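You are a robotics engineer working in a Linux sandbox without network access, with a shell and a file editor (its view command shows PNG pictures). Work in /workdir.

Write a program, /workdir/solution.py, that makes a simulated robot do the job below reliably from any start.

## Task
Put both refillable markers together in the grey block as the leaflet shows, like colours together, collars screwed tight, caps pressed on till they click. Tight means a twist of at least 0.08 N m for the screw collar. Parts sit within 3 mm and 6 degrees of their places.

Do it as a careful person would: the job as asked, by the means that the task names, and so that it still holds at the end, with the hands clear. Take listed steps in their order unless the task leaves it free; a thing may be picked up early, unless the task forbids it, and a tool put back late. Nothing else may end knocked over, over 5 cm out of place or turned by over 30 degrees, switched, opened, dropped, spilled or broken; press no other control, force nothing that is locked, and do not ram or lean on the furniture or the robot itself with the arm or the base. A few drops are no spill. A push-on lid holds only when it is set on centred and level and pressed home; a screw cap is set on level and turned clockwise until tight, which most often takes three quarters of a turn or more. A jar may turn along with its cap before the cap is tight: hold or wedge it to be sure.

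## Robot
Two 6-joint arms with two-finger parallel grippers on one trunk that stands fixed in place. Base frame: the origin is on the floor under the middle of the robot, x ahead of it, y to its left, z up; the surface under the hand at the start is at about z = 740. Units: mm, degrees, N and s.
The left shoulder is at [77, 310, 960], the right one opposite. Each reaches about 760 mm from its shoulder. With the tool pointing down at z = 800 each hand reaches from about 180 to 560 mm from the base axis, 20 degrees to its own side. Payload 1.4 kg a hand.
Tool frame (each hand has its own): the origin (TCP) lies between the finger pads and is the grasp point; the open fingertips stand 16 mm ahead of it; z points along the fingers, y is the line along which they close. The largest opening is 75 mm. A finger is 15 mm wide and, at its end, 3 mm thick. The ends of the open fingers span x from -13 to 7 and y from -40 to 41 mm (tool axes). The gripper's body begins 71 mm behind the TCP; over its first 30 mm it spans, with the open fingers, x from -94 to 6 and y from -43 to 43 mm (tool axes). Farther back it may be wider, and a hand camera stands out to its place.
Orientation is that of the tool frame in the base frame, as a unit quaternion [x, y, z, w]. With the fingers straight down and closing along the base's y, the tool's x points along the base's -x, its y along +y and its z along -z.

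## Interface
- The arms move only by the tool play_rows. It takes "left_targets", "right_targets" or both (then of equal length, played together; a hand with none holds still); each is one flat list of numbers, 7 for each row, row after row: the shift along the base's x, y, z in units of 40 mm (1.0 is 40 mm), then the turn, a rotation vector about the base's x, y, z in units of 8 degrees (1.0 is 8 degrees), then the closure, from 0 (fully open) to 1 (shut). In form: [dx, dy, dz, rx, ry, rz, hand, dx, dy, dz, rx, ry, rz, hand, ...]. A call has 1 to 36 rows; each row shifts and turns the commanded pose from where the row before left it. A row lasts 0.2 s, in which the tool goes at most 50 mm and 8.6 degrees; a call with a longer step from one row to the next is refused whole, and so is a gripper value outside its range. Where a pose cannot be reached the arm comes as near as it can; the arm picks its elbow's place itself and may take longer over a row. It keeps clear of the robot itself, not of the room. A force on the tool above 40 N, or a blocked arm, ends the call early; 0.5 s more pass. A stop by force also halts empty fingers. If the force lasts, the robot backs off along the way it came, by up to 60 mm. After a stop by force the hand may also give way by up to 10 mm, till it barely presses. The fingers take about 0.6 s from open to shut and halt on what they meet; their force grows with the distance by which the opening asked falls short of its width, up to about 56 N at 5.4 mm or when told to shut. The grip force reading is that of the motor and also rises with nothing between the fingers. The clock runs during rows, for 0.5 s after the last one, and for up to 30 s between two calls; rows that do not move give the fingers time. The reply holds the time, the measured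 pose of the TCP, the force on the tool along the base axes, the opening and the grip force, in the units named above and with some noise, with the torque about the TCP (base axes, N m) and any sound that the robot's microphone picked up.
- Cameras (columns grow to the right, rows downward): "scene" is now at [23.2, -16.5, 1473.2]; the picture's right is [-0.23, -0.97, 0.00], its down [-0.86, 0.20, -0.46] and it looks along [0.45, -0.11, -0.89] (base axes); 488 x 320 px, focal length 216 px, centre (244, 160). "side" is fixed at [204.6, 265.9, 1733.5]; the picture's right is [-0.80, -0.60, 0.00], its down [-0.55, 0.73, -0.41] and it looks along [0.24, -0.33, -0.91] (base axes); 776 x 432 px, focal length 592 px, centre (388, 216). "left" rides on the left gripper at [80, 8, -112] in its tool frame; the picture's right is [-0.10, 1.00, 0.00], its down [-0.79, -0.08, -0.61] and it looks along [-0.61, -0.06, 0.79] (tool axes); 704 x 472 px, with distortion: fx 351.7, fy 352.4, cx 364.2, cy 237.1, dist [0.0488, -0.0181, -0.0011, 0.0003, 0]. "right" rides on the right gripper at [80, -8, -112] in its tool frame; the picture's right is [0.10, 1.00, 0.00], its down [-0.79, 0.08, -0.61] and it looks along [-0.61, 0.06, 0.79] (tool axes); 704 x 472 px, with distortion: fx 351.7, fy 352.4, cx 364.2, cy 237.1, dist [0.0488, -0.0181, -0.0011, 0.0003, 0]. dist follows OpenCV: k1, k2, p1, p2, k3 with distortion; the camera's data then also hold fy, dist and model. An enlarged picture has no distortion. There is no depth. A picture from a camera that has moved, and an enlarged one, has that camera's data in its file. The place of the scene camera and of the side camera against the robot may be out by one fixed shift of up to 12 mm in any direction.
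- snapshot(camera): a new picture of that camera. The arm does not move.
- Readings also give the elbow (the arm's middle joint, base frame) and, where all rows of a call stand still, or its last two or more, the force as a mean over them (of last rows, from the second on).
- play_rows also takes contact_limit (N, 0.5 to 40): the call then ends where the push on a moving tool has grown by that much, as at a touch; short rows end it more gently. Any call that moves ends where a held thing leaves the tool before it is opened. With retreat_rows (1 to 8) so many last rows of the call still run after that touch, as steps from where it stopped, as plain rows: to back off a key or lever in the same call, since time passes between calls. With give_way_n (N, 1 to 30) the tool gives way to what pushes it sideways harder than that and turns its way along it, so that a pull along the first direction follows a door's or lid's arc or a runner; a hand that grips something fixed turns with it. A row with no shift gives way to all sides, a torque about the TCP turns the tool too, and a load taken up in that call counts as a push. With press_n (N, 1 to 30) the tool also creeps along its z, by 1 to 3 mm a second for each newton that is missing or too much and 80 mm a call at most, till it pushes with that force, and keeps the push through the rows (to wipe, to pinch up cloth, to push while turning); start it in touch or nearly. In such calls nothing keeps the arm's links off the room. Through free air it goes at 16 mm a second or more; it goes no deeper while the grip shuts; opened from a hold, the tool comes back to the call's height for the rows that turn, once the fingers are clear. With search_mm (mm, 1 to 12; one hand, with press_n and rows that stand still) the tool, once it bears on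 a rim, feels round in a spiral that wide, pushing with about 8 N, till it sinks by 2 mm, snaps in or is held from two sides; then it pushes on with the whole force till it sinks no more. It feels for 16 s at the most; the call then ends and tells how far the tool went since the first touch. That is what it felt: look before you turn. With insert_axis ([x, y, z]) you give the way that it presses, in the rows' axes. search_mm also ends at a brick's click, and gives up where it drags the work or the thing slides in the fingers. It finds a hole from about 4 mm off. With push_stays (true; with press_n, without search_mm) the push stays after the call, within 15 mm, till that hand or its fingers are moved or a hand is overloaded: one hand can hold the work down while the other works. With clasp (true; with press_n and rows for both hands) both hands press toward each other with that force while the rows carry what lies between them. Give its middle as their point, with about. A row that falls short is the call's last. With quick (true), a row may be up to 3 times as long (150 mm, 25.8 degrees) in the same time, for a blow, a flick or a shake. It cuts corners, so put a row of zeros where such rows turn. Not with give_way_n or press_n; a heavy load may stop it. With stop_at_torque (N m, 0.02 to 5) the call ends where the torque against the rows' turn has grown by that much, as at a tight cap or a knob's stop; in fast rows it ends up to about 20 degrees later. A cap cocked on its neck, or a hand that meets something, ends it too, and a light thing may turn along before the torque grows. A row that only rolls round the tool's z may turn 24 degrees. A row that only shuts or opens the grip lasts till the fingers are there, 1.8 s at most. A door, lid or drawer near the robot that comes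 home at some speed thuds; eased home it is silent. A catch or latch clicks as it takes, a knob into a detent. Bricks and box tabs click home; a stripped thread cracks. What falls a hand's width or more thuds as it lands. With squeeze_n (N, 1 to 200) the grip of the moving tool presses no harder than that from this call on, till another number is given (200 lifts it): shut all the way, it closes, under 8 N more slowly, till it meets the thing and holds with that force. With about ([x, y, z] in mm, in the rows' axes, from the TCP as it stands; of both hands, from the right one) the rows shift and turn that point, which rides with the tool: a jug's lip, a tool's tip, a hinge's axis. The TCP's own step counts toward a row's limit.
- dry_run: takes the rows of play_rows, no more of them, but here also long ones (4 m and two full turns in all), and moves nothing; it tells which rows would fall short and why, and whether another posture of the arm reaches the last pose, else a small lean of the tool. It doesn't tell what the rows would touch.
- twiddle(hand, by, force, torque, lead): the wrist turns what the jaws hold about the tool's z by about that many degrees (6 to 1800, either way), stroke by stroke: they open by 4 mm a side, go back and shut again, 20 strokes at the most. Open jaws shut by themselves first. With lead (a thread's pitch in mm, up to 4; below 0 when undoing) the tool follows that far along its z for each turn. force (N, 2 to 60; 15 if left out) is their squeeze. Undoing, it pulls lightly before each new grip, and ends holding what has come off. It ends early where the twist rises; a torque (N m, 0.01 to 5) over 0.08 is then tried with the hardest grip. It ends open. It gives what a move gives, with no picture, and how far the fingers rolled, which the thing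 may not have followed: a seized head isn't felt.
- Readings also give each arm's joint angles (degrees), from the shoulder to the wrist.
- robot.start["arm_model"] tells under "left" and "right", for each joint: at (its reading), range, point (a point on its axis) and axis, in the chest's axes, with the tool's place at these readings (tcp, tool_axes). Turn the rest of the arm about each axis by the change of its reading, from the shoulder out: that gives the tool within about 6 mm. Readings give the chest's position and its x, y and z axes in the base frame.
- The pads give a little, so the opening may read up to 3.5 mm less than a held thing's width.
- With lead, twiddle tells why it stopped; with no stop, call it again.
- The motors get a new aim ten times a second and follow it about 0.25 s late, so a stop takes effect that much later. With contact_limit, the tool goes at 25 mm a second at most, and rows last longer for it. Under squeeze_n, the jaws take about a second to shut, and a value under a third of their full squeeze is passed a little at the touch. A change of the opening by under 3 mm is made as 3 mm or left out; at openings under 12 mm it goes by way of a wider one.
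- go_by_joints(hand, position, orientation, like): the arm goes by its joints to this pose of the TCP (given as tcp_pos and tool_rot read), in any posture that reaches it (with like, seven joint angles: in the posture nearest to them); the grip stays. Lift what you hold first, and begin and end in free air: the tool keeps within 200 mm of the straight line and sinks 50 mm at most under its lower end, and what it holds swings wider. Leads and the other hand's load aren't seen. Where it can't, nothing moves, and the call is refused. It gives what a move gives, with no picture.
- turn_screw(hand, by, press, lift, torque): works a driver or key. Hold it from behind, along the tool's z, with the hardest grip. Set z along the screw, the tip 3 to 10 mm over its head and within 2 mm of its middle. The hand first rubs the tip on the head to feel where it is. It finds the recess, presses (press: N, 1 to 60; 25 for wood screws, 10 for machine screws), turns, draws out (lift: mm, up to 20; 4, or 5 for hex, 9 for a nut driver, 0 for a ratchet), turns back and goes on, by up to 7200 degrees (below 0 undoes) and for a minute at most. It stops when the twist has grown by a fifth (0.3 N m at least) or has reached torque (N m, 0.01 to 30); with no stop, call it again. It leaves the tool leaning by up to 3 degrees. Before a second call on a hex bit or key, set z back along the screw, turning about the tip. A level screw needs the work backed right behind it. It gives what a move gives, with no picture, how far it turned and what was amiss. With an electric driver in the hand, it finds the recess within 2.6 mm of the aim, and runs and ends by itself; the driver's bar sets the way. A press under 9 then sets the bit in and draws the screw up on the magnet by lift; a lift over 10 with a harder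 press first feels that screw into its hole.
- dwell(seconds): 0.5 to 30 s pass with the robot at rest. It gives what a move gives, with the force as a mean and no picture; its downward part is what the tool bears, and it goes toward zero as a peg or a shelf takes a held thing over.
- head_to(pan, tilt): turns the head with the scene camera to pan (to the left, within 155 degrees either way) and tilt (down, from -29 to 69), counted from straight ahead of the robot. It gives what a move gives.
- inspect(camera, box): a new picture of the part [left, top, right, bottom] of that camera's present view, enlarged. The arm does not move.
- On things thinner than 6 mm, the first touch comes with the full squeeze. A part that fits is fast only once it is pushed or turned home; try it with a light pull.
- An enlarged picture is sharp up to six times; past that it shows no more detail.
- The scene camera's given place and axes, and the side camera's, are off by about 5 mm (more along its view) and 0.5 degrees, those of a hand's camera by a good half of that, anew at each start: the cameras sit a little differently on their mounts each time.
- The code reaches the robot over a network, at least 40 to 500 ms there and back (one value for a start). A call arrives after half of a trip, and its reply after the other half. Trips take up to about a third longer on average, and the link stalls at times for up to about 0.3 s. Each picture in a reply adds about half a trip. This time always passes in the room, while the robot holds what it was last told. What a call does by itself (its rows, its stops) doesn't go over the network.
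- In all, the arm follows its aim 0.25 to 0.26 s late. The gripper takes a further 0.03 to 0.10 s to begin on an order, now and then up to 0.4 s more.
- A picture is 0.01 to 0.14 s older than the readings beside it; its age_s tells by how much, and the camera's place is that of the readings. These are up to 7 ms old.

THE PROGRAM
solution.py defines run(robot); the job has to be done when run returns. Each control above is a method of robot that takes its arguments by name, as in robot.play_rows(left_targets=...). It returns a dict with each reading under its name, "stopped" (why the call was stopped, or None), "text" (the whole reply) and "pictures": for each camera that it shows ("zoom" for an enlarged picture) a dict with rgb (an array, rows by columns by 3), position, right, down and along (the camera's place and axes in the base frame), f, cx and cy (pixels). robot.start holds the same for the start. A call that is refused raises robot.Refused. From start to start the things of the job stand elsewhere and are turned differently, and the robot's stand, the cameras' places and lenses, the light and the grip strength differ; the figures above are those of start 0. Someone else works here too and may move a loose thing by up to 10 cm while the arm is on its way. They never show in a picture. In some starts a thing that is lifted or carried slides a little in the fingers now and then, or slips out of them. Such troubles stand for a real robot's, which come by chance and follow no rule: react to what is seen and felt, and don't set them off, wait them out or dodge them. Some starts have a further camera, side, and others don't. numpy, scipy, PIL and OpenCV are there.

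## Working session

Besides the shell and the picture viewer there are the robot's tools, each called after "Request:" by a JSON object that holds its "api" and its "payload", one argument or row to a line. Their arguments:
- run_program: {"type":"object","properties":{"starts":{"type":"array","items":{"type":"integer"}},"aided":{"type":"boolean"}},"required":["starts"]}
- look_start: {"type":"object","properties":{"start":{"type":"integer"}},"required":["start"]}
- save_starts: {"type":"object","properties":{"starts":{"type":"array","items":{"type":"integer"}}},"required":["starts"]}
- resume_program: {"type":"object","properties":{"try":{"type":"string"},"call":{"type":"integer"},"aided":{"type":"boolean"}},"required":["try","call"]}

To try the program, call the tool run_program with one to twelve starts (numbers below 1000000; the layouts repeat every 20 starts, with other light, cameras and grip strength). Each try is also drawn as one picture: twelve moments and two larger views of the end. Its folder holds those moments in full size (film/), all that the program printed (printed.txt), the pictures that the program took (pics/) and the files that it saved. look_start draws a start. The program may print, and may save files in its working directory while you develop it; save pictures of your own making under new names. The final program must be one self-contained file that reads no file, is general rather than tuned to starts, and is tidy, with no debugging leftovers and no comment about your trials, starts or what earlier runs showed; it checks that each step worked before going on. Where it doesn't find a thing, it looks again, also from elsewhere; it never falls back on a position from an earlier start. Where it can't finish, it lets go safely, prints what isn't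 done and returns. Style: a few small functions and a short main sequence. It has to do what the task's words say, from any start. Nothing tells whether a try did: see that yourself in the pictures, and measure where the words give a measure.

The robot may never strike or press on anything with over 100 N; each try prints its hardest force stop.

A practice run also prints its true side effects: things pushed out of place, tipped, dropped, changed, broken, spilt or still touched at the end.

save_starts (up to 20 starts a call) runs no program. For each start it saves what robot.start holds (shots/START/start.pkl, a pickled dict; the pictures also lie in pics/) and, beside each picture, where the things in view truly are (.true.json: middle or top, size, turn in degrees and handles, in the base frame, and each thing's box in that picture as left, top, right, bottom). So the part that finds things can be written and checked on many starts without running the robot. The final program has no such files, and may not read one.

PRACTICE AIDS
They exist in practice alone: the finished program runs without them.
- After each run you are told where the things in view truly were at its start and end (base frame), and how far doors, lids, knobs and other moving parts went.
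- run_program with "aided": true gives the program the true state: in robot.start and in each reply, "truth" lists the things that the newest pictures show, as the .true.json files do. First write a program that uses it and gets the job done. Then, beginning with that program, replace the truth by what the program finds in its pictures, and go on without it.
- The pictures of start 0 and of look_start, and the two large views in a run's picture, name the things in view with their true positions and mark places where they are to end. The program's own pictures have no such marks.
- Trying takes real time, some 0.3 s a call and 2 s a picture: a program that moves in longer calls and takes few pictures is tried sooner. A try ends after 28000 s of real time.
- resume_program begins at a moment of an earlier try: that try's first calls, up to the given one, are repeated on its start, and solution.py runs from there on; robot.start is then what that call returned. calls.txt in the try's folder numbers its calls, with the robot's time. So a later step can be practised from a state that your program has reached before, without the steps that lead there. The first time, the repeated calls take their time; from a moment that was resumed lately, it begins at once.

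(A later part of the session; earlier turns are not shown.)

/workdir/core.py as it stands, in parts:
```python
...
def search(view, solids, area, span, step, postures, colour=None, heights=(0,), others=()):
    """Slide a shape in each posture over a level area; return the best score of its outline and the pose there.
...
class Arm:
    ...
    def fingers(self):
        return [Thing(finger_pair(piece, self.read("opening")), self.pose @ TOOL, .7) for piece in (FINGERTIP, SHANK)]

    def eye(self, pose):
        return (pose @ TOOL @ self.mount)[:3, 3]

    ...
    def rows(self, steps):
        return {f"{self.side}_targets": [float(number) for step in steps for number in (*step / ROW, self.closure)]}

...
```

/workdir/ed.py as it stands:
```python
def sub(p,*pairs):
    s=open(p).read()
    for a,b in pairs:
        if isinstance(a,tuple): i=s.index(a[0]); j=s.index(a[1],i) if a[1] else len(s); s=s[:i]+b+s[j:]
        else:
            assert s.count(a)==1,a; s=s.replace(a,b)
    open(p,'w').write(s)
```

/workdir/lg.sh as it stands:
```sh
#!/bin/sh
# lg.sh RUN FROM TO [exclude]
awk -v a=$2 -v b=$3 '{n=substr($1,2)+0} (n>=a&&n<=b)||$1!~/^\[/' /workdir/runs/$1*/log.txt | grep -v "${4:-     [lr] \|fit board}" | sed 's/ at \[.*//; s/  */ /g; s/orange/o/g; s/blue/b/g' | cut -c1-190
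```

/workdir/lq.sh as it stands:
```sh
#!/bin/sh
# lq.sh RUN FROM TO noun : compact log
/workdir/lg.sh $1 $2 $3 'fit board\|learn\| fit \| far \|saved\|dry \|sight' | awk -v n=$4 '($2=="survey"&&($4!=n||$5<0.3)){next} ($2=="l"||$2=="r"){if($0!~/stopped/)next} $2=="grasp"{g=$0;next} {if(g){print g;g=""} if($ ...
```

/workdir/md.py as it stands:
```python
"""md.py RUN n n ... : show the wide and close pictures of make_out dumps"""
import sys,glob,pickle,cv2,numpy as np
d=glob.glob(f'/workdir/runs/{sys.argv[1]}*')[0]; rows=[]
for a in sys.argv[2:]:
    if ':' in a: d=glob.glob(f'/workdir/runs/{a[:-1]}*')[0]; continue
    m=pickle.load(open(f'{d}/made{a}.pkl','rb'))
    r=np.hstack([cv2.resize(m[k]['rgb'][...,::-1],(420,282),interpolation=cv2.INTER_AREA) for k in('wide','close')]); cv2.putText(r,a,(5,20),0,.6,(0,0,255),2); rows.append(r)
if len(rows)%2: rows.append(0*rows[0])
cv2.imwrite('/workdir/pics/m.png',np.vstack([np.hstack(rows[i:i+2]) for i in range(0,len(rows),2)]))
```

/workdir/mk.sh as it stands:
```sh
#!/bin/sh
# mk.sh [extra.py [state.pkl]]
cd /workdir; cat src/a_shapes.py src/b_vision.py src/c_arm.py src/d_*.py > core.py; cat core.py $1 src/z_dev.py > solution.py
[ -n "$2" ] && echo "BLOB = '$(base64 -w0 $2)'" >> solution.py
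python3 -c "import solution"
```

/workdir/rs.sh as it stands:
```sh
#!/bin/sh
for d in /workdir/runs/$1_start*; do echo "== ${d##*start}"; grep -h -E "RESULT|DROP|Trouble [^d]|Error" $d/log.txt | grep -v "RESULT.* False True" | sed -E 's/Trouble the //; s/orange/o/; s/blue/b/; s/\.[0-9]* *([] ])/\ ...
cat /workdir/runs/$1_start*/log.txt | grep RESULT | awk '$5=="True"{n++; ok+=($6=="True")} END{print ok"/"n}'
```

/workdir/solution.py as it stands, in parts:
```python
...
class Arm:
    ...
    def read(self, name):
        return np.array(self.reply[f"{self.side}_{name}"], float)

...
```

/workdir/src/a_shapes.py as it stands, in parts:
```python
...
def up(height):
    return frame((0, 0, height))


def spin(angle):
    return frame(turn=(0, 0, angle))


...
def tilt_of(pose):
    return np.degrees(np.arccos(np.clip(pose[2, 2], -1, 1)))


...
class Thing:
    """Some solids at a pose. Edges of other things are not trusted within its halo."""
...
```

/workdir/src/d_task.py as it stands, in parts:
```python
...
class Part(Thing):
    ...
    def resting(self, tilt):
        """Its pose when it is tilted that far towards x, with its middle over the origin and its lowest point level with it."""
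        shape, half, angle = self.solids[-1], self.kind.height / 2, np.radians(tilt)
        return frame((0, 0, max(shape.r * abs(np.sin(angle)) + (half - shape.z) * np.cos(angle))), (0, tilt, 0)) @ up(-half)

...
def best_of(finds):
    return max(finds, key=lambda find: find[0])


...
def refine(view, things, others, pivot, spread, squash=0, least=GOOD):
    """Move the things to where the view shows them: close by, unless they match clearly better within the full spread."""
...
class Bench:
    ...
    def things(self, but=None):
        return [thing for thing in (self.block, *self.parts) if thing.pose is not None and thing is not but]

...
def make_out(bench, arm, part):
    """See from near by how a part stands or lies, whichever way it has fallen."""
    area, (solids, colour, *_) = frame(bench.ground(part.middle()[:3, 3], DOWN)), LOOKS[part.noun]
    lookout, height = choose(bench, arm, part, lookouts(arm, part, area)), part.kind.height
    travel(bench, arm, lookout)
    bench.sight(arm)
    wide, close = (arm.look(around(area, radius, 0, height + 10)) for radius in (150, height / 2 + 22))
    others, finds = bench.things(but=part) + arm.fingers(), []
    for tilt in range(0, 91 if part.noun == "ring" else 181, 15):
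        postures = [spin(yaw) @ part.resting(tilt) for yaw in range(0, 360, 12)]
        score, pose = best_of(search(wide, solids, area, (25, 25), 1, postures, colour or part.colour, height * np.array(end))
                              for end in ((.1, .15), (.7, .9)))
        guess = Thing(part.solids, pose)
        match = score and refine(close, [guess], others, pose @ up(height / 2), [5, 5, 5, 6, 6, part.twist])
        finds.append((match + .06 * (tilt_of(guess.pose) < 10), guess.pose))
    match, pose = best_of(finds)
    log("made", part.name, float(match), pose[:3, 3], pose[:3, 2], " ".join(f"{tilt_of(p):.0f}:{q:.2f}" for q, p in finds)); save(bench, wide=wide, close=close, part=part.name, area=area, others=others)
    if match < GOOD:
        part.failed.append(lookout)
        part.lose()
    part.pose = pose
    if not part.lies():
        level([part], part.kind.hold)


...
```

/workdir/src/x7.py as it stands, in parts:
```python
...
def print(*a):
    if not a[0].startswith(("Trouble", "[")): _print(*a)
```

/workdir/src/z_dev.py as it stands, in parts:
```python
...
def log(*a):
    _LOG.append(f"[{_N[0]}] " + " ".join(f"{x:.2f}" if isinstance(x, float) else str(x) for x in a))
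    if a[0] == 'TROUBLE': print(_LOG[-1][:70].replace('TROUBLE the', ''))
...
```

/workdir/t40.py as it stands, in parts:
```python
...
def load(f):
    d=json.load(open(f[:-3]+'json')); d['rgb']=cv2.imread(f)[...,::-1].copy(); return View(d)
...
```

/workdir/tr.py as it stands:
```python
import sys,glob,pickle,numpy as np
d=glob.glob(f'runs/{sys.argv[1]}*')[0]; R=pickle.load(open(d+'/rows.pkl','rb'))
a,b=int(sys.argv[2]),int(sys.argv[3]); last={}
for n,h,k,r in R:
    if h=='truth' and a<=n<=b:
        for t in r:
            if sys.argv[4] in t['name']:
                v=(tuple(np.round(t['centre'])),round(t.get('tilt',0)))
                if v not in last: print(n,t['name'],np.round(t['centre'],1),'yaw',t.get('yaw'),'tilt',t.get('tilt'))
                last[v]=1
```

```bash
cd /workdir && python3 - <<'E'
from ed import sub
sub('src/d_task.py',
(('    others, finds = bench.things','    match, pose = best_of(finds)'),'''    guesses, finds = [], []
    for tilt in range(0, 91 if part.noun == "ring" else 181, 15):
        for yaws in np.arange(0, 360, 12).reshape(6 if abs(tilt - part.flat) < 8 else 1, -1):
            postures = [spin(yaw) @ part.resting(tilt) for yaw in yaws]
            guesses.append(best_of(search(wide, solids, area, (25, 25), 1, postures, colour or part.colour, height * np.array(end))
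                                   for end in ((.15,), (.7, .9))))
    for guess in [Thing(part.solids, pose) for score, pose in guesses if score]:
        match = refine(close, [guess], bench.things(but=part) + arm.fingers(), guess.pose @ up(height / 2), [5, 5, 5, 6, 6, part.twist])
        finds.append((match + .06 * (tilt_of(guess.pose) < 10), guess.pose))
'''),
('    return max(finds, key=lambda find: find[0])','    return max(finds, key=lambda find: find[0], default=(0, np.eye(4)))'))
E
./mk.sh src/x7.py; python3 t45.py 036_start101 140 259 036_start104 368 384 840 $(ls runs/036_start104/ | grep made | sed 's/made//; s/.pkl//' | awk '$1<350||($1>500&&$1<700)||$1>930') | cut -c1-100; grep -h made runs/036_start104/log.txt | awk '{n=substr($1,2)+0} n<350||(n>500&&n<700)||n>930' | cut -c1-85
```

```text
[253] made orange valve 0.91 [478.86 124.64 772.41] [-0.81  0.33  0.48] 0:0.41 15:0.3
[276] made orange valve 0.72 [322.6  270.95 754.02] [-0. -0.  1.] 0:0.72 1:0.71 30:0.
[310] made orange valve 0.91 [353.21  55.5  753.66] [-0.02  0.02  1.  ] 0:0.87 2:0.91
[521] made orange ring 1.05 [537.82 202.18 763.94] [-0.01  0.01  1.  ] 1:1.05 2:1.00 
[615] made orange collar 1.03 [544.48 116.67 764.  ] [ 0. -0.  1.] 0:1.03 0:1.03 30:0
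[954] made orange nib 0.80 [497.85 136.43 763.68] [0. 0. 1.] 0:0.80 15:0.70 19:0.73 4
[1016] made orange cap 1.00 [588.02 153.08 764.56] [-0. -0.  1.] 0:0.44 0:1.00 30:0.3multiprocessing.pool.RemoteTraceback: 
"""
Traceback (most recent call last):
  File "/workdir/t45.py", line 19, in one
    try: S.make_out(B(),A(),part)
         ~~~~~~~~~~^^^^^^^^^^^^^^
  File "/workdir/solution.py", line 875, in make_out
    log("made", part.name, float(match), pose[:3, 3], pose[:3, 2], " ".join(f"{tilt_of(p):.0f}:{q:.2f}" for q, p in finds)); save(bench, wide=wide, close=close, part=part.name, area=area, others=others)
                                                                                                                                                                                                   ^^^^^^
NameError: name 'others' is not defined
"""

The above exception was the direct cause of the following exception:

Traceback (most recent call last):
  File "/workdir/t45.py", line 27, in <module>
    for r in p.map(one,fs): print(r)
             ~~~~~^^^^^^^^
NameError: name 'others' is not defined
```

Request:
{"api": "run_program", "payload": {
  "starts": [101,104,107,112],
  "aided": true
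}}

```text
start 101: the program ran to its end; ended at 87 s after 68 calls; force stops 0; side effects: none; picture: runs/037_start101/film.png
truly, at the start (base frame, mm): marker barrel middle [610.0, 135.0, 792.0], turned -90.0 degrees; mixing ball middle [470.0, 230.0, 760.0], turned -90.0 degrees; paint valve middle [470.0, 130.0, 765.0], turned -90.0 degrees; foam ring middle [535.0, 205.0, 755.0], turned -90.0 degrees; felt nib middle [470.0, 180.0, 767.0], turned -90.0 degrees; marker barrel middle [610.0, -135.0, 792.0], turned -90.0 degrees; mixing ball middle [470.0, -230.0, 760.0], turned -90.0 degrees; paint valve middle [470.0, -130.0, 765.0], turned -90.0 degrees; foam ring middle [535.0, -205.0, 755.0], turned -90.0 degrees; felt nib middle [470.0, -180.0, 767.0], turned -90.0 degrees; screw collar middle [537.0, 135.0, 771.0], turned -90.0 degrees; marker cap middle [610.0, 210.0, 782.0], turned -90.0 degrees; screw collar middle [537.0, -135.0, 771.0], turned -90.0 degrees; marker cap middle [610.0, -210.0, 782.0], turned -90.0 degrees; filling block middle [540.0, 0.0, 762.0], turned -90.0 degrees; marker ware board middle [540.0, 0.0, 749.0], turned -90.0 degrees
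truly, at the end (base frame, mm): marker barrel middle [537.0, 116.0, 766.0], turned -84.0 degrees; mixing ball middle [470.0, 230.0, 760.0], turned -90.0 degrees; paint valve middle [470.0, 130.0, 765.0], turned -90.0 degrees; foam ring middle [535.0, 205.0, 755.0], turned -90.0 degrees; felt nib middle [470.0, 180.0, 767.0], turned -90.0 degrees; marker barrel middle [610.0, -135.0, 792.0], turned -90.0 degrees; mixing ball middle [470.0, -230.0, 760.0], turned -90.0 degrees; paint valve middle [470.0, -130.0, 765.0], turned -90.0 degrees; foam ring middle [535.0, -205.0, 755.0], turned -90.0 degrees; felt nib middle [470.0, -180.0, 767.0], turned -90.0 degrees; screw collar middle [504.0, 161.0, 771.0], turned -108.0 degrees; marker cap middle [610.0, 210.0, 782.0], turned -90.0 degrees; screw collar middle [537.0, -135.0, 771.0], turned -90.0 degrees; marker cap middle [610.0, -210.0, 782.0], turned -90.0 degrees; filling block middle [540.0, 0.0, 762.0], turned -90.0 degrees; marker ware board middle [540.0, 0.0, 749.0], turned -90.0 degrees
^^^^^^^^^^
  File "solution.py", line 875, in make_out
    log("made", part.name, float(match), pose[:3, 3], pose[:3, 2], " ".join(f"{tilt_of(p):.0f}:{q:.2f}" for q, p in finds)); save(bench, wide=wide, close=close, part=part.name, area=area, others=others)
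                                                                                                                                                                                                   ^^^^^^
NameError: name 'others' is not defined

start 104: the program ran to its end; ended at 326 s after 232 calls; force stops 0; side effects: none; picture: runs/037_start104/film.png
truly, at the start (base frame, mm): marker barrel middle [610.0, 135.0, 792.0], turned -90.0 degrees; mixing ball middle [470.0, 230.0, 760.0], turned -90.0 degrees; paint valve middle [470.0, 130.0, 765.0], turned -90.0 degrees; foam ring middle [535.0, 205.0, 755.0], turned -90.0 degrees; felt nib middle [470.0, 180.0, 767.0], turned -90.0 degrees; marker barrel middle [610.0, -135.0, 792.0], turned -90.0 degrees; mixing ball middle [470.0, -230.0, 760.0], turned -90.0 degrees; paint valve middle [470.0, -130.0, 765.0], turned -90.0 degrees; foam ring middle [535.0, -205.0, 755.0], turned -90.0 degrees; felt nib middle [470.0, -180.0, 767.0], turned -90.0 degrees; screw collar middle [537.0, 135.0, 771.0], turned -90.0 degrees; marker cap middle [610.0, 210.0, 782.0], turned -90.0 degrees; screw collar middle [537.0, -135.0, 771.0], turned -90.0 degrees; marker cap middle [610.0, -210.0, 782.0], turned -90.0 degrees
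truly, at the end (base frame, mm): marker barrel middle [540.0, 44.0, 801.0], turned -90.0 degrees; mixing ball middle [540.0, 44.0, 781.0], turned -108.0 degrees; paint valve middle [470.0, 130.0, 765.0], turned -90.0 degrees; foam ring middle [535.0, 205.0, 755.0], turned -90.0 degrees; felt nib middle [470.0, 180.0, 767.0], turned -90.0 degrees; marker barrel middle [540.0, -44.0, 801.0], turned -90.0 degrees; paint valve middle [470.0, -130.0, 765.0], turned -90.0 degrees; foam ring middle [535.0, -205.0, 755.0], turned -90.0 degrees; felt nib middle [470.0, -180.0, 767.0], turned -90.0 degrees; screw collar middle [537.0, 135.0, 771.0], turned -90.0 degrees; marker cap middle [610.0, 210.0, 782.0], turned -90.0 degrees; screw collar middle [543.0, -139.0, 771.0], turned -89.0 degrees; marker cap middle [610.0, -210.0, 782.0], turned -90.0 degrees; filling block middle [540.0, 0.0, 762.0], turned -90.0 degrees; marker ware board middle [540.0, 0.0, 749.0], turned -90.0 degrees; marker leaflet middle [802.0, 18.0, 873.0], turned -83.0 degrees
^^^^^^^^^^
  File "solution.py", line 875, in make_out
    log("made", part.name, float(match), pose[:3, 3], pose[:3, 2], " ".join(f"{tilt_of(p):.0f}:{q:.2f}" for q, p in finds)); save(bench, wide=wide, close=close, part=part.name, area=area, others=others)
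                                                                                                                                                                                                   ^^^^^^
NameError: name 'others' is not defined

start 107: the program ran to its end; ended at 95 s after 77 calls; force stops 0; side effects: none; picture: runs/037_start107/film.png
truly, at the start (base frame, mm): marker barrel middle [610.0, 135.0, 792.0], turned -90.0 degrees; mixing ball middle [470.0, 230.0, 760.0], turned -90.0 degrees; paint valve middle [470.0, 130.0, 765.0], turned -90.0 degrees; foam ring middle [535.0, 205.0, 755.0], turned -90.0 degrees; felt nib middle [470.0, 180.0, 767.0], turned -90.0 degrees; marker barrel middle [610.0, -135.0, 792.0], turned -90.0 degrees; mixing ball middle [470.0, -230.0, 760.0], turned -90.0 degrees; paint valve middle [470.0, -130.0, 765.0], turned -90.0 degrees; foam ring middle [535.0, -205.0, 755.0], turned -90.0 degrees; felt nib middle [470.0, -180.0, 767.0], turned -90.0 degrees; screw collar middle [537.0, 135.0, 771.0], turned -90.0 degrees; marker cap middle [610.0, 210.0, 782.0], turned -90.0 degrees; screw collar middle [537.0, -135.0, 771.0], turned -90.0 degrees; marker cap middle [610.0, -210.0, 782.0], turned -90.0 degrees; filling block middle [540.0, 0.0, 762.0], turned -90.0 degrees; marker ware board middle [540.0, 0.0, 749.0], turned -90.0 degrees
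truly, at the end (base frame, mm): marker barrel middle [529.0, 163.0, 766.0], turned -123.0 degrees; mixing ball middle [470.0, 230.0, 760.0], turned -90.0 degrees; paint valve middle [470.0, 130.0, 765.0], turned -90.0 degrees; foam ring middle [535.0, 205.0, 755.0], turned -90.0 degrees; felt nib middle [470.0, 180.0, 767.0], turned -90.0 degrees; marker barrel middle [610.0, -135.0, 792.0], turned -90.0 degrees; mixing ball middle [470.0, -230.0, 760.0], turned -90.0 degrees; paint valve middle [470.0, -130.0, 765.0], turned -90.0 degrees; foam ring middle [535.0, -205.0, 755.0], turned -90.0 degrees; felt nib middle [470.0, -180.0, 767.0], turned -90.0 degrees; screw collar middle [517.0, 129.0, 771.0], turned -64.0 degrees; marker cap middle [610.0, 210.0, 782.0], turned -90.0 degrees; screw collar middle [537.0, -135.0, 771.0], turned -90.0 degrees; marker cap middle [610.0, -210.0, 782.0], turned -90.0 degrees; filling block middle [540.0, 0.0, 762.0], turned -90.0 degrees; marker ware board middle [540.0, 0.0, 749.0], turned -90.0 degrees
^^^^^^^^^^
  File "solution.py", line 875, in make_out
    log("made", part.name, float(match), pose[:3, 3], pose[:3, 2], " ".join(f"{tilt_of(p):.0f}:{q:.2f}" for q, p in finds)); save(bench, wide=wide, close=close, part=part.name, area=area, others=others)
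                                                                                                                                                                                                   ^^^^^^
NameError: name 'others' is not defined

start 112: the program ran to its end; ended at 92 s after 65 calls; force stops 0; side effects: none; picture: runs/037_start112/film.png
truly, at the start (base frame, mm): marker barrel middle [610.0, 135.0, 792.0], turned -90.0 degrees; mixing ball middle [470.0, 230.0, 760.0], turned -90.0 degrees; paint valve middle [470.0, 130.0, 765.0], turned -90.0 degrees; foam ring middle [535.0, 205.0, 755.0], turned -90.0 degrees; felt nib middle [470.0, 180.0, 767.0], turned -90.0 degrees; marker barrel middle [610.0, -135.0, 792.0], turned -90.0 degrees; mixing ball middle [470.0, -230.0, 760.0], turned -90.0 degrees; paint valve middle [470.0, -130.0, 765.0], turned -90.0 degrees; foam ring middle [535.0, -205.0, 755.0], turned -90.0 degrees; felt nib middle [470.0, -180.0, 767.0], turned -90.0 degrees; screw collar middle [537.0, 135.0, 771.0], turned -90.0 degrees; marker cap middle [610.0, 210.0, 782.0], turned -90.0 degrees; screw collar middle [537.0, -135.0, 771.0], turned -90.0 degrees; marker cap middle [610.0, -210.0, 782.0], turned -90.0 degrees; filling block middle [540.0, 0.0, 762.0], turned -90.0 degrees; marker ware board middle [540.0, 0.0, 749.0], turned -90.0 degrees
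truly, at the end (base frame, mm): marker barrel middle [610.0, 135.0, 792.0], turned -90.0 degrees; mixing ball middle [470.0, 230.0, 760.0], turned -90.0 degrees; paint valve middle [470.0, 130.0, 765.0], turned -90.0 degrees; foam ring middle [535.0, 205.0, 755.0], turned -90.0 degrees; felt nib middle [470.0, 180.0, 767.0], turned -90.0 degrees; marker barrel middle [610.0, -135.0, 792.0], turned -90.0 degrees; mixing ball middle [470.0, -230.0, 760.0], turned -90.0 degrees; paint valve middle [470.0, -130.0, 765.0], turned -90.0 degrees; foam ring middle [535.0, -205.0, 755.0], turned -90.0 degrees; felt nib middle [470.0, -180.0, 767.0], turned -90.0 degrees; screw collar middle [537.0, 135.0, 771.0], turned -90.0 degrees; marker cap middle [610.0, 210.0, 782.0], turned -90.0 degrees; screw collar middle [537.0, -135.0, 771.0], turned -90.0 degrees; marker cap middle [610.0, -210.0, 782.0], turned -90.0 degrees; filling block middle [540.0, 0.0, 762.0], turned -90.0 degrees; marker ware board middle [540.0, 0.0, 749.0], turned -90.0 degrees
^^^^^^^^^^
  File "solution.py", line 875, in make_out
    log("made", part.name, float(match), pose[:3, 3], pose[:3, 2], " ".join(f"{tilt_of(p):.0f}:{q:.2f}" for q, p in finds)); save(bench, wide=wide, close=close, part=part.name, area=area, others=others)
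                                                                                                                                                                                                   ^^^^^^
NameError: name 'others' is not defined
```

```bash
cd /workdir && python3 - <<'E'
from ed import sub
sub('src/d_task.py',('area=area, others=others)','area=area, others=bench.things(but=part) + arm.fingers())'))
E
cat > chk.py <<'E'
"""undefined globals / unused globals, methods and locals in solution.py"""
import dis,builtins,solution,re,types
src=open('solution.py').read()
def walk(c):
    yield c
    for k in c.co_consts:
        if isinstance(k,types.CodeType): yield from walk(k)
for c in walk(compile(src,'s','exec')):
    ins=list(dis.get_instructions(c))
    for i in ins:
        if i.opname=='LOAD_GLOBAL' and not hasattr(solution,i.argval) and not hasattr(builtins,i.argval): print('UNDEFINED',i.argval,c.co_name)
    used=set()
    for i in ins:
        if 'LOAD' in i.opname: used|=set(i.argval) if isinstance(i.argval,tuple) and 'FAST' in i.opname else {i.argval} if isinstance(i.argval,str) else set()
    un=[v for v in c.co_varnames if v not in used and v not in c.co_cellvars and v not in('_','self','s')]
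    if un and c.co_name not in('edges','hides'): print('unused local',un,c.co_name)
for n in set(re.findall(r'def (\w+)',src))|{n for n in vars(solution)}|set(re.findall(r'self\.(\w+)',src)):
    if not n.startswith('_') and len(re.findall(r'\b'+n+r'\b',src))<2 and n!='run': print('unused',n)
E
sed -i 's/python3 -c "import solution"/python3 chk.py/' mk.sh; ./mk.sh src/x7.py; python3 t45.py 036_start101 140 259 036_start104 368 384 840 253 276 310 521 615 954 1016 | cut -c1-100
```

```text
unused partial
unused restore
6_start101/made140 orange barrel 0.63 [295.44 288.41 801.42] [ 0.89 -0.19 -0.41] 0:0.56 15:0.36 30:0
6_start101/made259 orange barrel 0.57 [267.61 214.52 800.79] [ 0.7  -0.51 -0.51] 0:0.37 15:0.35 30:0
6_start104/made368 blue valve 0.88 [508.21 -88.3  771.45] [-0.85 -0.5   0.17] 0:0.35 15:0.32 30:0.35
6_start104/made384 blue valve 0.90 [508.04 -88.48 771.53] [-0.85 -0.5   0.17] 0:0.31 15:0.32 30:0.37
6_start104/made840 blue collar 0.92 [388.29 -84.99 767.85] [-0.83 -0.56 -0.  ] 0:0.32 15:0.37 32:0.6
6_start104/made253 orange valve 0.91 [478.86 124.64 772.41] [-0.81  0.33  0.48] 0:0.41 15:0.31 30:0.
6_start104/made276 orange valve 0.72 [322.6  270.95 754.02] [-0. -0.  1.] 0:0.72 1:0.71 30:0.24 45:0
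6_start104/made310 orange valve 0.91 [353.21  55.5  753.66] [-0.02  0.02  1.  ] 0:0.87 2:0.91 30:0.3
6_start104/made521 orange ring 1.05 [537.82 202.18 763.94] [-0.01  0.01  1.  ] 1:1.05 2:1.00 30:0.44
6_start104/made615 orange collar 1.03 [544.48 116.67 764.  ] [ 0. -0.  1.] 0:1.03 0:1.03 30:0.47 45:
6_start104/made954 orange nib 0.80 [497.85 136.43 763.68] [0. 0. 1.] 0:0.80 15:0.70 19:0.73 45:0.47 
_start104/made1016 orange cap 1.00 [587.98 153.09 764.61] [-0.  0.  1.] 0:1.00 0:1.00 30:0.33 45:0.3
```

```bash
cd /workdir && sed -i '/^from functools import partial/d' src/a_shapes.py && ./mk.sh src/x7.py
```

```text
unused restore
```

Request:
{"api": "run_program", "payload": {
  "starts": [101,104,107,112],
  "aided": true
}}

```text
start 101: the program ran to its end; ended at 1364 s after 938 calls; force stops 0; side effects: none; picture: runs/038_start101/film.png
truly, at the start (base frame, mm): marker barrel middle [610.0, 135.0, 792.0], turned -90.0 degrees; mixing ball middle [470.0, 230.0, 760.0], turned -90.0 degrees; paint valve middle [470.0, 130.0, 765.0], turned -90.0 degrees; foam ring middle [535.0, 205.0, 755.0], turned -90.0 degrees; felt nib middle [470.0, 180.0, 767.0], turned -90.0 degrees; marker barrel middle [610.0, -135.0, 792.0], turned -90.0 degrees; mixing ball middle [470.0, -230.0, 760.0], turned -90.0 degrees; paint valve middle [470.0, -130.0, 765.0], turned -90.0 degrees; foam ring middle [535.0, -205.0, 755.0], turned -90.0 degrees; felt nib middle [470.0, -180.0, 767.0], turned -90.0 degrees; screw collar middle [537.0, 135.0, 771.0], turned -90.0 degrees; marker cap middle [610.0, 210.0, 782.0], turned -90.0 degrees; screw collar middle [537.0, -135.0, 771.0], turned -90.0 degrees; marker cap middle [610.0, -210.0, 782.0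], turned -90.0 degrees; filling block middle [540.0, 0.0, 762.0], turned -90.0 degrees; marker ware board middle [540.0, 0.0, 749.0], turned -90.0 degrees
truly, at the end (base frame, mm): marker barrel middle [541.0, 45.0, 801.0], turned -89.0 degrees; mixing ball middle [542.0, 45.0, 781.0], turned -92.0 degrees; paint valve middle [541.0, 45.0, 840.0], turned -106.0 degrees; foam ring middle [540.0, 44.0, 850.0], turned -115.0 degrees; felt nib middle [541.0, 45.0, 873.0], turned -103.0 degrees; marker barrel middle [540.0, -45.0, 801.0], turned -90.0 degrees; mixing ball middle [539.0, -45.0, 781.0], turned -72.0 degrees; paint valve middle [541.0, -44.0, 840.0], turned -84.0 degrees; foam ring middle [539.0, -43.0, 856.0], turned -76.0 degrees; felt nib middle [470.0, -180.0, 767.0], turned -90.0 degrees; screw collar middle [541.0, 45.0, 850.0], turned -98.0 degrees; marker cap middle [541.0, 45.0, 862.0], turned -106.0 degrees; screw collar middle [537.0, -135.0, 771.0], turned -90.0 degrees; marker cap middle [610.0, -210.0, 782.0], turned -90.0 degrees; filling block middle [540.0, 0.0, 762.0], turned -90.0 degrees; marker ware board middle [540.0, 0.0, 749.0], turned -90.0 degrees
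FAILED blue ring True 496 650
Not done: blue ring, blue collar, blue nib, blue cap

start 104: the program ran to its end; ended at 2298 s after 1361 calls; force stops 0; side effects: none; picture: runs/038_start104/film.png
truly, at the start (base frame, mm): marker barrel middle [610.0, 135.0, 792.0], turned -90.0 degrees; mixing ball middle [470.0, 230.0, 760.0], turned -90.0 degrees; paint valve middle [470.0, 130.0, 765.0], turned -90.0 degrees; foam ring middle [535.0, 205.0, 755.0], turned -90.0 degrees; felt nib middle [470.0, 180.0, 767.0], turned -90.0 degrees; marker barrel middle [610.0, -135.0, 792.0], turned -90.0 degrees; mixing ball middle [470.0, -230.0, 760.0], turned -90.0 degrees; paint valve middle [470.0, -130.0, 765.0], turned -90.0 degrees; foam ring middle [535.0, -205.0, 755.0], turned -90.0 degrees; felt nib middle [470.0, -180.0, 767.0], turned -90.0 degrees; screw collar middle [537.0, 135.0, 771.0], turned -90.0 degrees; marker cap middle [610.0, 210.0, 782.0], turned -90.0 degrees; screw collar middle [537.0, -135.0, 771.0], turned -90.0 degrees; marker cap middle [610.0, -210.0, 782.0], turned -90.0 degrees
truly, at the end (base frame, mm): marker barrel middle [541.0, 45.0, 801.0], turned -91.0 degrees; mixing ball middle [541.0, 43.0, 781.0], turned -110.0 degrees; paint valve middle [541.0, 45.0, 840.0], turned -68.0 degrees; foam ring middle [541.0, 45.0, 850.0], turned -171.0 degrees; felt nib middle [317.0, 273.0, 746.0], turned -176.0 degrees; marker barrel middle [540.0, -44.0, 801.0], turned -90.0 degrees; paint valve middle [541.0, -44.0, 840.0], turned -37.0 degrees; foam ring middle [541.0, -43.0, 850.0], turned -77.0 degrees; felt nib middle [541.0, -44.0, 873.0], turned 52.0 degrees; screw collar middle [541.0, 45.0, 850.0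], turned -107.0 degrees; marker cap middle [610.0, 210.0, 782.0], turned -90.0 degrees; screw collar middle [540.0, -44.0, 850.0], turned -106.0 degrees; marker cap middle [540.0, -44.0, 862.0], turned -71.0 degrees; filling block middle [540.0, 0.0, 762.0], turned -90.0 degrees; marker ware board middle [540.0, 0.0, 749.0], turned -90.0 degrees
FAILED orange nib True 930 1153
Not done: orange nib, orange cap

start 107: the program ran to its end; ended at 955 s after 658 calls; force stops 0; side effects: none; picture: runs/038_start107/film.png
truly, at the start (base frame, mm): marker barrel middle [610.0, 135.0, 792.0], turned -90.0 degrees; mixing ball middle [470.0, 230.0, 760.0], turned -90.0 degrees; paint valve middle [470.0, 130.0, 765.0], turned -90.0 degrees; foam ring middle [535.0, 205.0, 755.0], turned -90.0 degrees; felt nib middle [470.0, 180.0, 767.0], turned -90.0 degrees; marker barrel middle [610.0, -135.0, 792.0], turned -90.0 degrees; mixing ball middle [470.0, -230.0, 760.0], turned -90.0 degrees; paint valve middle [470.0, -130.0, 765.0], turned -90.0 degrees; foam ring middle [535.0, -205.0, 755.0], turned -90.0 degrees; felt nib middle [470.0, -180.0, 767.0], turned -90.0 degrees; screw collar middle [537.0, 135.0, 771.0], turned -90.0 degrees; marker cap middle [610.0, 210.0, 782.0], turned -90.0 degrees; screw collar middle [537.0, -135.0, 771.0], turned -90.0 degrees; marker cap middle [610.0, -210.0, 782.0], turned -90.0 degrees; filling block middle [540.0, 0.0, 762.0], turned -90.0 degrees; marker ware board middle [540.0, 0.0, 749.0], turned -90.0 degrees
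truly, at the end (base frame, mm): marker barrel middle [319.0, 272.0, 782.0], turned -116.0 degrees; mixing ball middle [471.0, 230.0, 760.0], turned -90.0 degrees; paint valve middle [471.0, 130.0, 765.0], turned -90.0 degrees; foam ring middle [537.0, 207.0, 755.0], turned -91.0 degrees; felt nib middle [471.0, 180.0, 767.0], turned -90.0 degrees; marker barrel middle [541.0, -45.0, 801.0], turned -90.0 degrees; paint valve middle [373.0, -255.0, 750.0], turned 108.0 degrees; foam ring middle [536.0, -205.0, 755.0], turned -90.0 degrees; felt nib middle [471.0, -180.0, 767.0], turned -90.0 degrees; screw collar middle [546.0, 166.0, 764.0], turned -59.0 degrees; marker cap middle [611.0, 210.0, 782.0], turned -90.0 degrees; screw collar middle [542.0, -137.0, 771.0], turned -90.0 degrees; marker cap middle [611.0, -210.0, 782.0], turned -90.0 degrees; filling block middle [541.0, 0.0, 762.0], turned -90.0 degrees; marker ware board middle [541.0, 0.0, 749.0], turned -90.0 degrees
FAILED orange barrel True 41 284
FAILED blue valve True 360 658
Not done: orange barrel, orange ball, orange valve, blue valve, orange ring, blue ring, orange collar, blue collar, orange nib, blue nib, orange cap, blue cap

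start 112: the program ran to its end; ended at 2769 s after 1722 calls; force stops 4, the hardest at 49 N; side effects: none; picture: runs/038_start112/film.png
truly, at the start (base frame, mm): marker barrel middle [610.0, 135.0, 792.0], turned -90.0 degrees; mixing ball middle [470.0, 230.0, 760.0], turned -90.0 degrees; paint valve middle [470.0, 130.0, 765.0], turned -90.0 degrees; foam ring middle [535.0, 205.0, 755.0], turned -90.0 degrees; felt nib middle [470.0, 180.0, 767.0], turned -90.0 degrees; marker barrel middle [610.0, -135.0, 792.0], turned -90.0 degrees; mixing ball middle [470.0, -230.0, 760.0], turned -90.0 degrees; paint valve middle [470.0, -130.0, 765.0], turned -90.0 degrees; foam ring middle [535.0, -205.0, 755.0], turned -90.0 degrees; felt nib middle [470.0, -180.0, 767.0], turned -90.0 degrees; screw collar middle [537.0, 135.0, 771.0], turned -90.0 degrees; marker cap middle [610.0, 210.0, 782.0], turned -90.0 degrees; screw collar middle [537.0, -135.0, 771.0], turned -90.0 degrees; marker cap middle [610.0, -210.0, 782.0], turned -90.0 degrees; filling block middle [540.0, 0.0, 762.0], turned -90.0 degrees; marker ware board middle [540.0, 0.0, 749.0], turned -90.0 degrees
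truly, at the end (base frame, mm): marker barrel middle [541.0, 45.0, 801.0], turned -90.0 degrees; mixing ball middle [542.0, 47.0, 781.0], turned -105.0 degrees; paint valve middle [541.0, 45.0, 840.0], turned -110.0 degrees; foam ring middle [541.0, 45.0, 850.0], turned 94.0 degrees; felt nib middle [314.0, -286.0, 746.0], turned 96.0 degrees; marker barrel middle [541.0, -45.0, 801.0], turned -90.0 degrees; mixing ball middle [543.0, -45.0, 781.0], turned -100.0 degrees; paint valve middle [540.0, -45.0, 840.0], turned -106.0 degrees; foam ring middle [540.0, -45.0, 850.0], turned -97.0 degrees; felt nib middle [318.0, -274.0, 746.0], turned 95.0 degrees; screw collar middle [541.0, 45.0, 850.0], turned -55.0 degrees; marker cap middle [610.0, 210.0, 782.0], turned -90.0 degrees; screw collar middle [541.0, -45.0, 850.0], turned -129.0 degrees; marker cap middle [610.0, -210.0, 782.0], turned -90.0 degrees; filling block middle [541.0, 0.0, 762.0], turned -90.0 degrees; marker ware board middle [540.0, 0.0, 749.0], turned -90.0 degrees
FAILED orange nib True 1159 1391
FAILED blue nib True 1391 1722
Not done: orange nib, blue nib, orange cap, blue cap
```

```bash
cd /workdir && sed -i 's/| cut -c1-90/| sed "s\/is not where it was\/lost\/" | cut -c1-90/' rs.sh; ./rs.sh 038; ./lq.sh 038_start104 946 1060 nib;  python3 tr.py 038_start104 946 1153 nib | tail -n +2 | cut -c1-70 | head -30
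```

```text
== 101
[55] DROP o barrel False [579 88 906];[93] o barrel lost;[207] =True;[320] DROP o valve True [475 127 856];[369] =True;[383] DROP b valve False [ 498 -106 906];[430] =True;[445] DROP o ring True [541 204 812];[496] =True;[515] DROP b ring over [544 -46 877];[524] b ring is not in its seat;[546] b ring lost;[571] b ring lost;[592] b ring lost;[613] b ring lost;[624] b ring lost;[646] b ring lost;[650] =False;[663] DROP o collar True [543 132 823];[798] =True;[815] DROP o nib True [475 176 915];[890] =True;[907] DROP o cap over [544 43 936];[938] =True;
== 104
[175] DROP b ball False [521 -99 875];[211] =True;[227] DROP o valve False [498 99 894];[298] =True;[314] DROP b valve False [530 -60 908];[408] =True;[421] DROP o ring True [536 202 867];[438] o ring lost;[525] =True;[544] DROP b ring over [545 -46 882];[558] =True;[572] DROP o collar False [542 79 895];[737] =True;[751] DROP b collar False [ 545 -102 910];[930] =True;[944] DROP o nib False [510 110 920];[994] left arm was stopped;[1010] o nib lost;[1033] o nib lost;[1061] o nib lost;[1113] o nib lost;[1131] o nib lost;[1149] o nib lost;[1153] =False;[1167] DROP b nib False [ 508 -113 919];[1188] b nib lost;[1287] =True;[1300] DROP b cap True [ 616 -213 902];[1361] =True;
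== 107
[55] DROP o barrel False [570 97 894];[127] o barrel lost;[146] o barrel lost;[174] o barrel lost;[202] o barrel lost;[230] o barrel lost;[258] o barrel lost;[280] o barrel lost;[284] =False;[376] DROP b valve False [503 -80 883];[388] b valve lost;[468] b valve lost;[511] b valve lost;[532] b valve lost;[575] b valve lost;[620] b valve lost;[652] b valve was not caught properly;[658] =False;
== 112
[54] DROP o barrel True [621 136 866];[98] o barrel is out of reach;[138] o barrel lost;[157] o barrel lost;[180] o barrel lost;[335] o barrel does not go in;[445] =True;[567] DROP o valve over [553 47 882];[581] =True;[630] DROP o ring False [552 65 879];[665] o marker lost;[721] =True;[774] DROP o collar False [385 77 886];[794] left arm was stopped;[949] =True;[962] DROP b collar True [ 550 -135 861];[1159] =True;[1178] DROP o nib over [548 46 904];[1187] o nib is not in its seat;[1237] o nib lost;[1302] o nib lost;[1320] o nib lost;[1345] o nib lost;[1370] o nib lost;[1387] o nib lost;[1391] =False;[1406] DROP b nib True [ 480 -180 828];[1479] right arm was stopped;[1591] b nib lost;[1615] right arm was stopped;[1635] b nib lost;[1663] right arm was stopped;[1692] b nib was not caught properly;[1717] b nib lost;[1722] =False;
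21/27
[949] survey o nib 0.4 [505.6 96.1 764.0] 0.00
[949] TROUBLE moved o nib [ -4. -15. 0.] 0
[949] grasp o nib 12.6 0.0 [-70. 0. 52. 0. 0. 0.]
[955] made o nib 0.9 [520.8 101.0 770.1 ] [-0.8 -0.5 -0.0]
[955] grasp o nib 53.0 51.9 [ -2.2 -8.6 -22.5 -27.5 14.9 63.2]
[961] pick o nib [ 11.0 4.8 -24.1]
[963] pick o nib [-0.4 -0.8 -3.0]
[965] pick o nib [-0.5 -0.9 -2.8]
[966] grip o nib 9.5 12.3
[968] hold [ -9.8 0.0 -0.4 -147.5 -17.9 88.6]
[968] down o nib -118.0 -90.0 -190
[975] grasp o nib 5.3 0.0 [-6.5 -0.2 52. -0.1 32. 0.3]
[981] made o nib 0.9 [365.3 48.5 762.9] [-0.6 0.7 0.1]
[981] grasp o nib 31.3 0.0 [-21.8 0.1 -20.5 0.2 -13. -0.3]
[987] pick o nib [ -6.8 4.5 -32.0]
[989] pick o nib [-3.2 1.7 -2.7]
[990] grip o nib 8.5 22.8
[992] hold [ 2.3 0. 1.8 99.8 -0.9 -149.5]
[992] down o nib -67.4 0.0 -218
[994] l 15 [ -9.5 199.7 -6.9 47.4 71. 26.5] t 1712.2 F [-0.6, 0.0, -0.4] M [-0.05, -0.02, 0.0] op 0.0 26.4 stopped in row 15 (left hand): the held thing left the tool; the com
[994] Trouble the left arm was stopped
[999] survey o nib 0.4 [671.0 175.2 760.0] 90.00
[999] TROUBLE moved o nib [347. -94. 6.] 90
[1004] grasp o nib 7.1 0.0 [-61.2 -32.3 46. 0. 0. 41.4]
[1010] made o nib 0.5 [656.8 188.1 773.0] [ 0.4 0.7 -0.5 ]
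[1010] Trouble the o nib is not where it was
[1015] survey o nib 0.4 [671.0 175.2 760.0] 90.00
[1025] grasp o nib 15.0 0.0 [-42.2 -47.4 46. 0. 0. 61.4]
[1033] made o nib 0.4 [693.0 209.4 754.0] [0. 0. 1.]
[1033] Trouble the o nib is not where it was
[1038] survey o nib 0.4 [602.2 -3.3 770.0] 90.00
[1038] TROUBLE moved o nib [ -69. -179. 10.] 90
946 felt nib [ 470. -180.  767.] yaw -90.0 tilt 0
966 felt nib [505.  93. 756.] yaw -49.0 tilt 91
967 felt nib [503.  91. 766.] yaw -50.0 tilt 91
969 felt nib [504.  89. 893.] yaw -51.0 tilt 91
970 felt nib [348.  58. 895.] yaw 74.0 tilt 88
972 felt nib [349.  58. 772.] yaw 62.0 tilt 89
974 felt nib [348.  58. 746.] yaw 63.0 tilt 89
975 felt nib [353.  63. 746.] yaw -139.0 tilt 91
990 felt nib [352.  62. 746.] yaw -137.0 tilt 91
991 felt nib [353.  62. 760.] yaw -137.0 tilt 91
993 felt nib [354.  61. 801.] yaw -137.0 tilt 91
994 felt nib [317. 273. 746.] yaw -176.0 tilt 91
```

```bash
cd /workdir && cat > lt.py <<'E'
"""lt.py RUN FROM TO noun : compact log merged with the truth"""
import sys,glob,pickle,re,numpy as np
d=glob.glob(f'/workdir/runs/{sys.argv[1]}*')[0]; a,b,noun=int(sys.argv[2]),int(sys.argv[3]),sys.argv[4]
ev=[]; last={}
for n,h,k,r in pickle.load(open(d+'/rows.pkl','rb')):
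    if h=='truth' and n<=b:
        for t in r:
            if noun in t['name']:
                v=np.r_[t['centre'],t.get('tilt',0)/3]
                if all(abs(v-w).max()>2.5 for w in last.values()):
                    last[len(last)]=v
                    if n>=a and (v[2]<800 or len(sys.argv)>5): ev.append((n,0,'T(%d,%d,%d %d°)'%(*t['centre'],t.get('tilt',0))))
num=lambda s:[float(x) for x in re.findall(r'-?\d+\.?\d*',s)]
for l in open(d+'/log.txt'):
    m=re.match(r'\[(\d+)\] +(\S+) (.*)',l)
    if not m or not a<=int(m[1])<=b: continue
    n,w,r=int(m[1]),m[2],m[3]; x=num(r)
    if w=='survey' and noun in r and x[0]>.4: s='sv%.2f(%d,%d %d°)'%(x[0],x[1],x[2],x[4])
    elif w=='made': s='MADE@%d %.2f(%d,%d,%.1f yaw%d %d°)'%(n,*x[:4],np.degrees(np.arctan2(x[5],x[4])),np.degrees(np.arccos(x[6])))
    elif w=='grasp':
        if abs(x[4])>=0 and ev and ev[-1][2].startswith('g['): ev.pop()
        s='g[%d+%d r%d,%d,%d]'%(x[0],x[1],*x[5:8])
    elif w=='pick': s='p(%.1f,%.1f,%.1f)'%tuple(x)
    elif w=='grip': s='GRIP@%d %.1f/%dN'%(n,*x)
    elif w=='down': s='down %d>%d'%(x[0],x[1])
    elif w=='Trouble': s='TROUBLE@%d %s\n'%(n,r[-22:])
    elif w=='DROP': s='DROP'
    elif w in'lr' and 'stopped' in r: s='STOP '+r.split('hand): ')[1][:50]
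    else: continue
    ev.append((n,1,s))
print(' '.join(s for _,_,s in sorted(ev,key=lambda e:e[:2])))
E
python3 lt.py 038_start112 1178 1330 nib; python3 lt.py 038_start112 1406 1640 nib; python3 md.py 038_start112 $(ls runs/038_start112/ | grep made | sed 's/made//; s/.pkl//' | sort -n| awk '$1>1178' | head -10)
```

```text
T(622,3,756 91°) DROP TROUBLE@1178 d
 TROUBLE@1187 nib is not in its seat
 sv0.52(619,10 90°) g[20+0 r0,0,-19] MADE@1213 0.88(617,10,761.6 yaw-22 91°) g[45+25 r-8,1,14] TROUBLE@1237 ib is not where it was
 sv0.51(619,10 90°) g[20+0 r0,0,-19] MADE@1265 0.85(618,9,761.0 yaw-22 90°) g[49+53 r11,0,14] TROUBLE@1302 ib is not where it was
 sv0.44(682,179 90°) g[7+0 r0,0,41] MADE@1320 0.45(666,207,745.0 yaw0 0°) TROUBLE@1320 ib is not where it was
 sv0.44(682,179 90°) g[9+0 r-17,28,59]
DROP TROUBLE@1406 d
 sv0.60(483,-180 0°) g[12+0 r0,0,0] MADE@1417 0.77(488,-175,757.8 yaw-150 18°) g[21+0 r1,-13,-2] p(-9.7,-2.7,-33.3) p(-1.4,-1.0,-0.0) GRIP@1426 9.4/18N down -6>0 T(348,-63,783 20°) T(348,-64,758 20°) T(357,-50,745 92°) g[12+0 r0,0,0] MADE@1441 0.83(359,-61,751.7 yaw54 91°) g[30+0 r-1,31,5] p(15.5,-0.1,-23.8) p(0.7,0.2,1.8) GRIP@1451 9.8/17N T(359,-50,760 92°) down 59>90 T(324,-274,771 90°) T(323,-273,746 91°) g[5+0 r0,32,0] MADE@1466 0.79(321,-276,754.3 yaw16 105°) g[27+0 r0,62,0] p(25.8,-1.6,-16.2) p(4.3,3.4,-8.9) p(6.5,3.8,-9.9) p(10.6,3.9,-12.9) STOP the force on the tool passed its limit at 44 N (th TROUBLE@1479  right arm was stopped
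 sv0.43(639,-8 90°) g[4+0 r0,0,21] MADE@1495 0.59(649,0,760.8 yaw156 90°) g[51+60 r32,1,-54] p(8.9,-17.5,-22.9) p(3.2,-0.9,-6.0) p(2.8,-1.8,-5.6) p(2.8,-1.8,-5.5) p(2.9,-1.9,-5.5) GRIP@1543 10.1/8N T(617,-4,760 89°) down -107>-90 T(352,-56,772 88°) T(353,-56,747 88°) g[5+0 r0,32,0] MADE@1560 0.96(351,-64,750.9 yaw48 90°) g[29+0 r0,32,0] p(13.2,-0.4,-20.5) p(-0.2,0.7,0.5) GRIP@1570 9.8/12N T(352,-54,759 92°) down 58>90 T(324,-275,755 93°) T(324,-282,746 91°) g[5+0 r0,32,0] MADE@1585 0.71(323,-283,747.6 yaw11 30°) g[20+0 r0,32,-1] TROUBLE@1591 ib is not where it was
 sv0.71(319,-288 90°) g[5+0 r0,32,1] MADE@1604 0.73(322,-284,747.1 yaw16 92°) g[40+0 r0,31,3] p(11.1,-1.9,-22.1) T(321,-270,744 91°) p(2.3,3.7,-7.2) p(2.6,2.6,-6.3) STOP the force on the tool passed its limit at 44 N (th TROUBLE@1615  right arm was stopped
 T(318,-269,745 89°) sv0.82(319,-288 90°) g[5+0 r0,32,1] MADE@1629 0.78(321,-284,746.0 yaw12 43°) g[23+0 r0,61,-2] TROUBLE@1635 ib is not where it was
```

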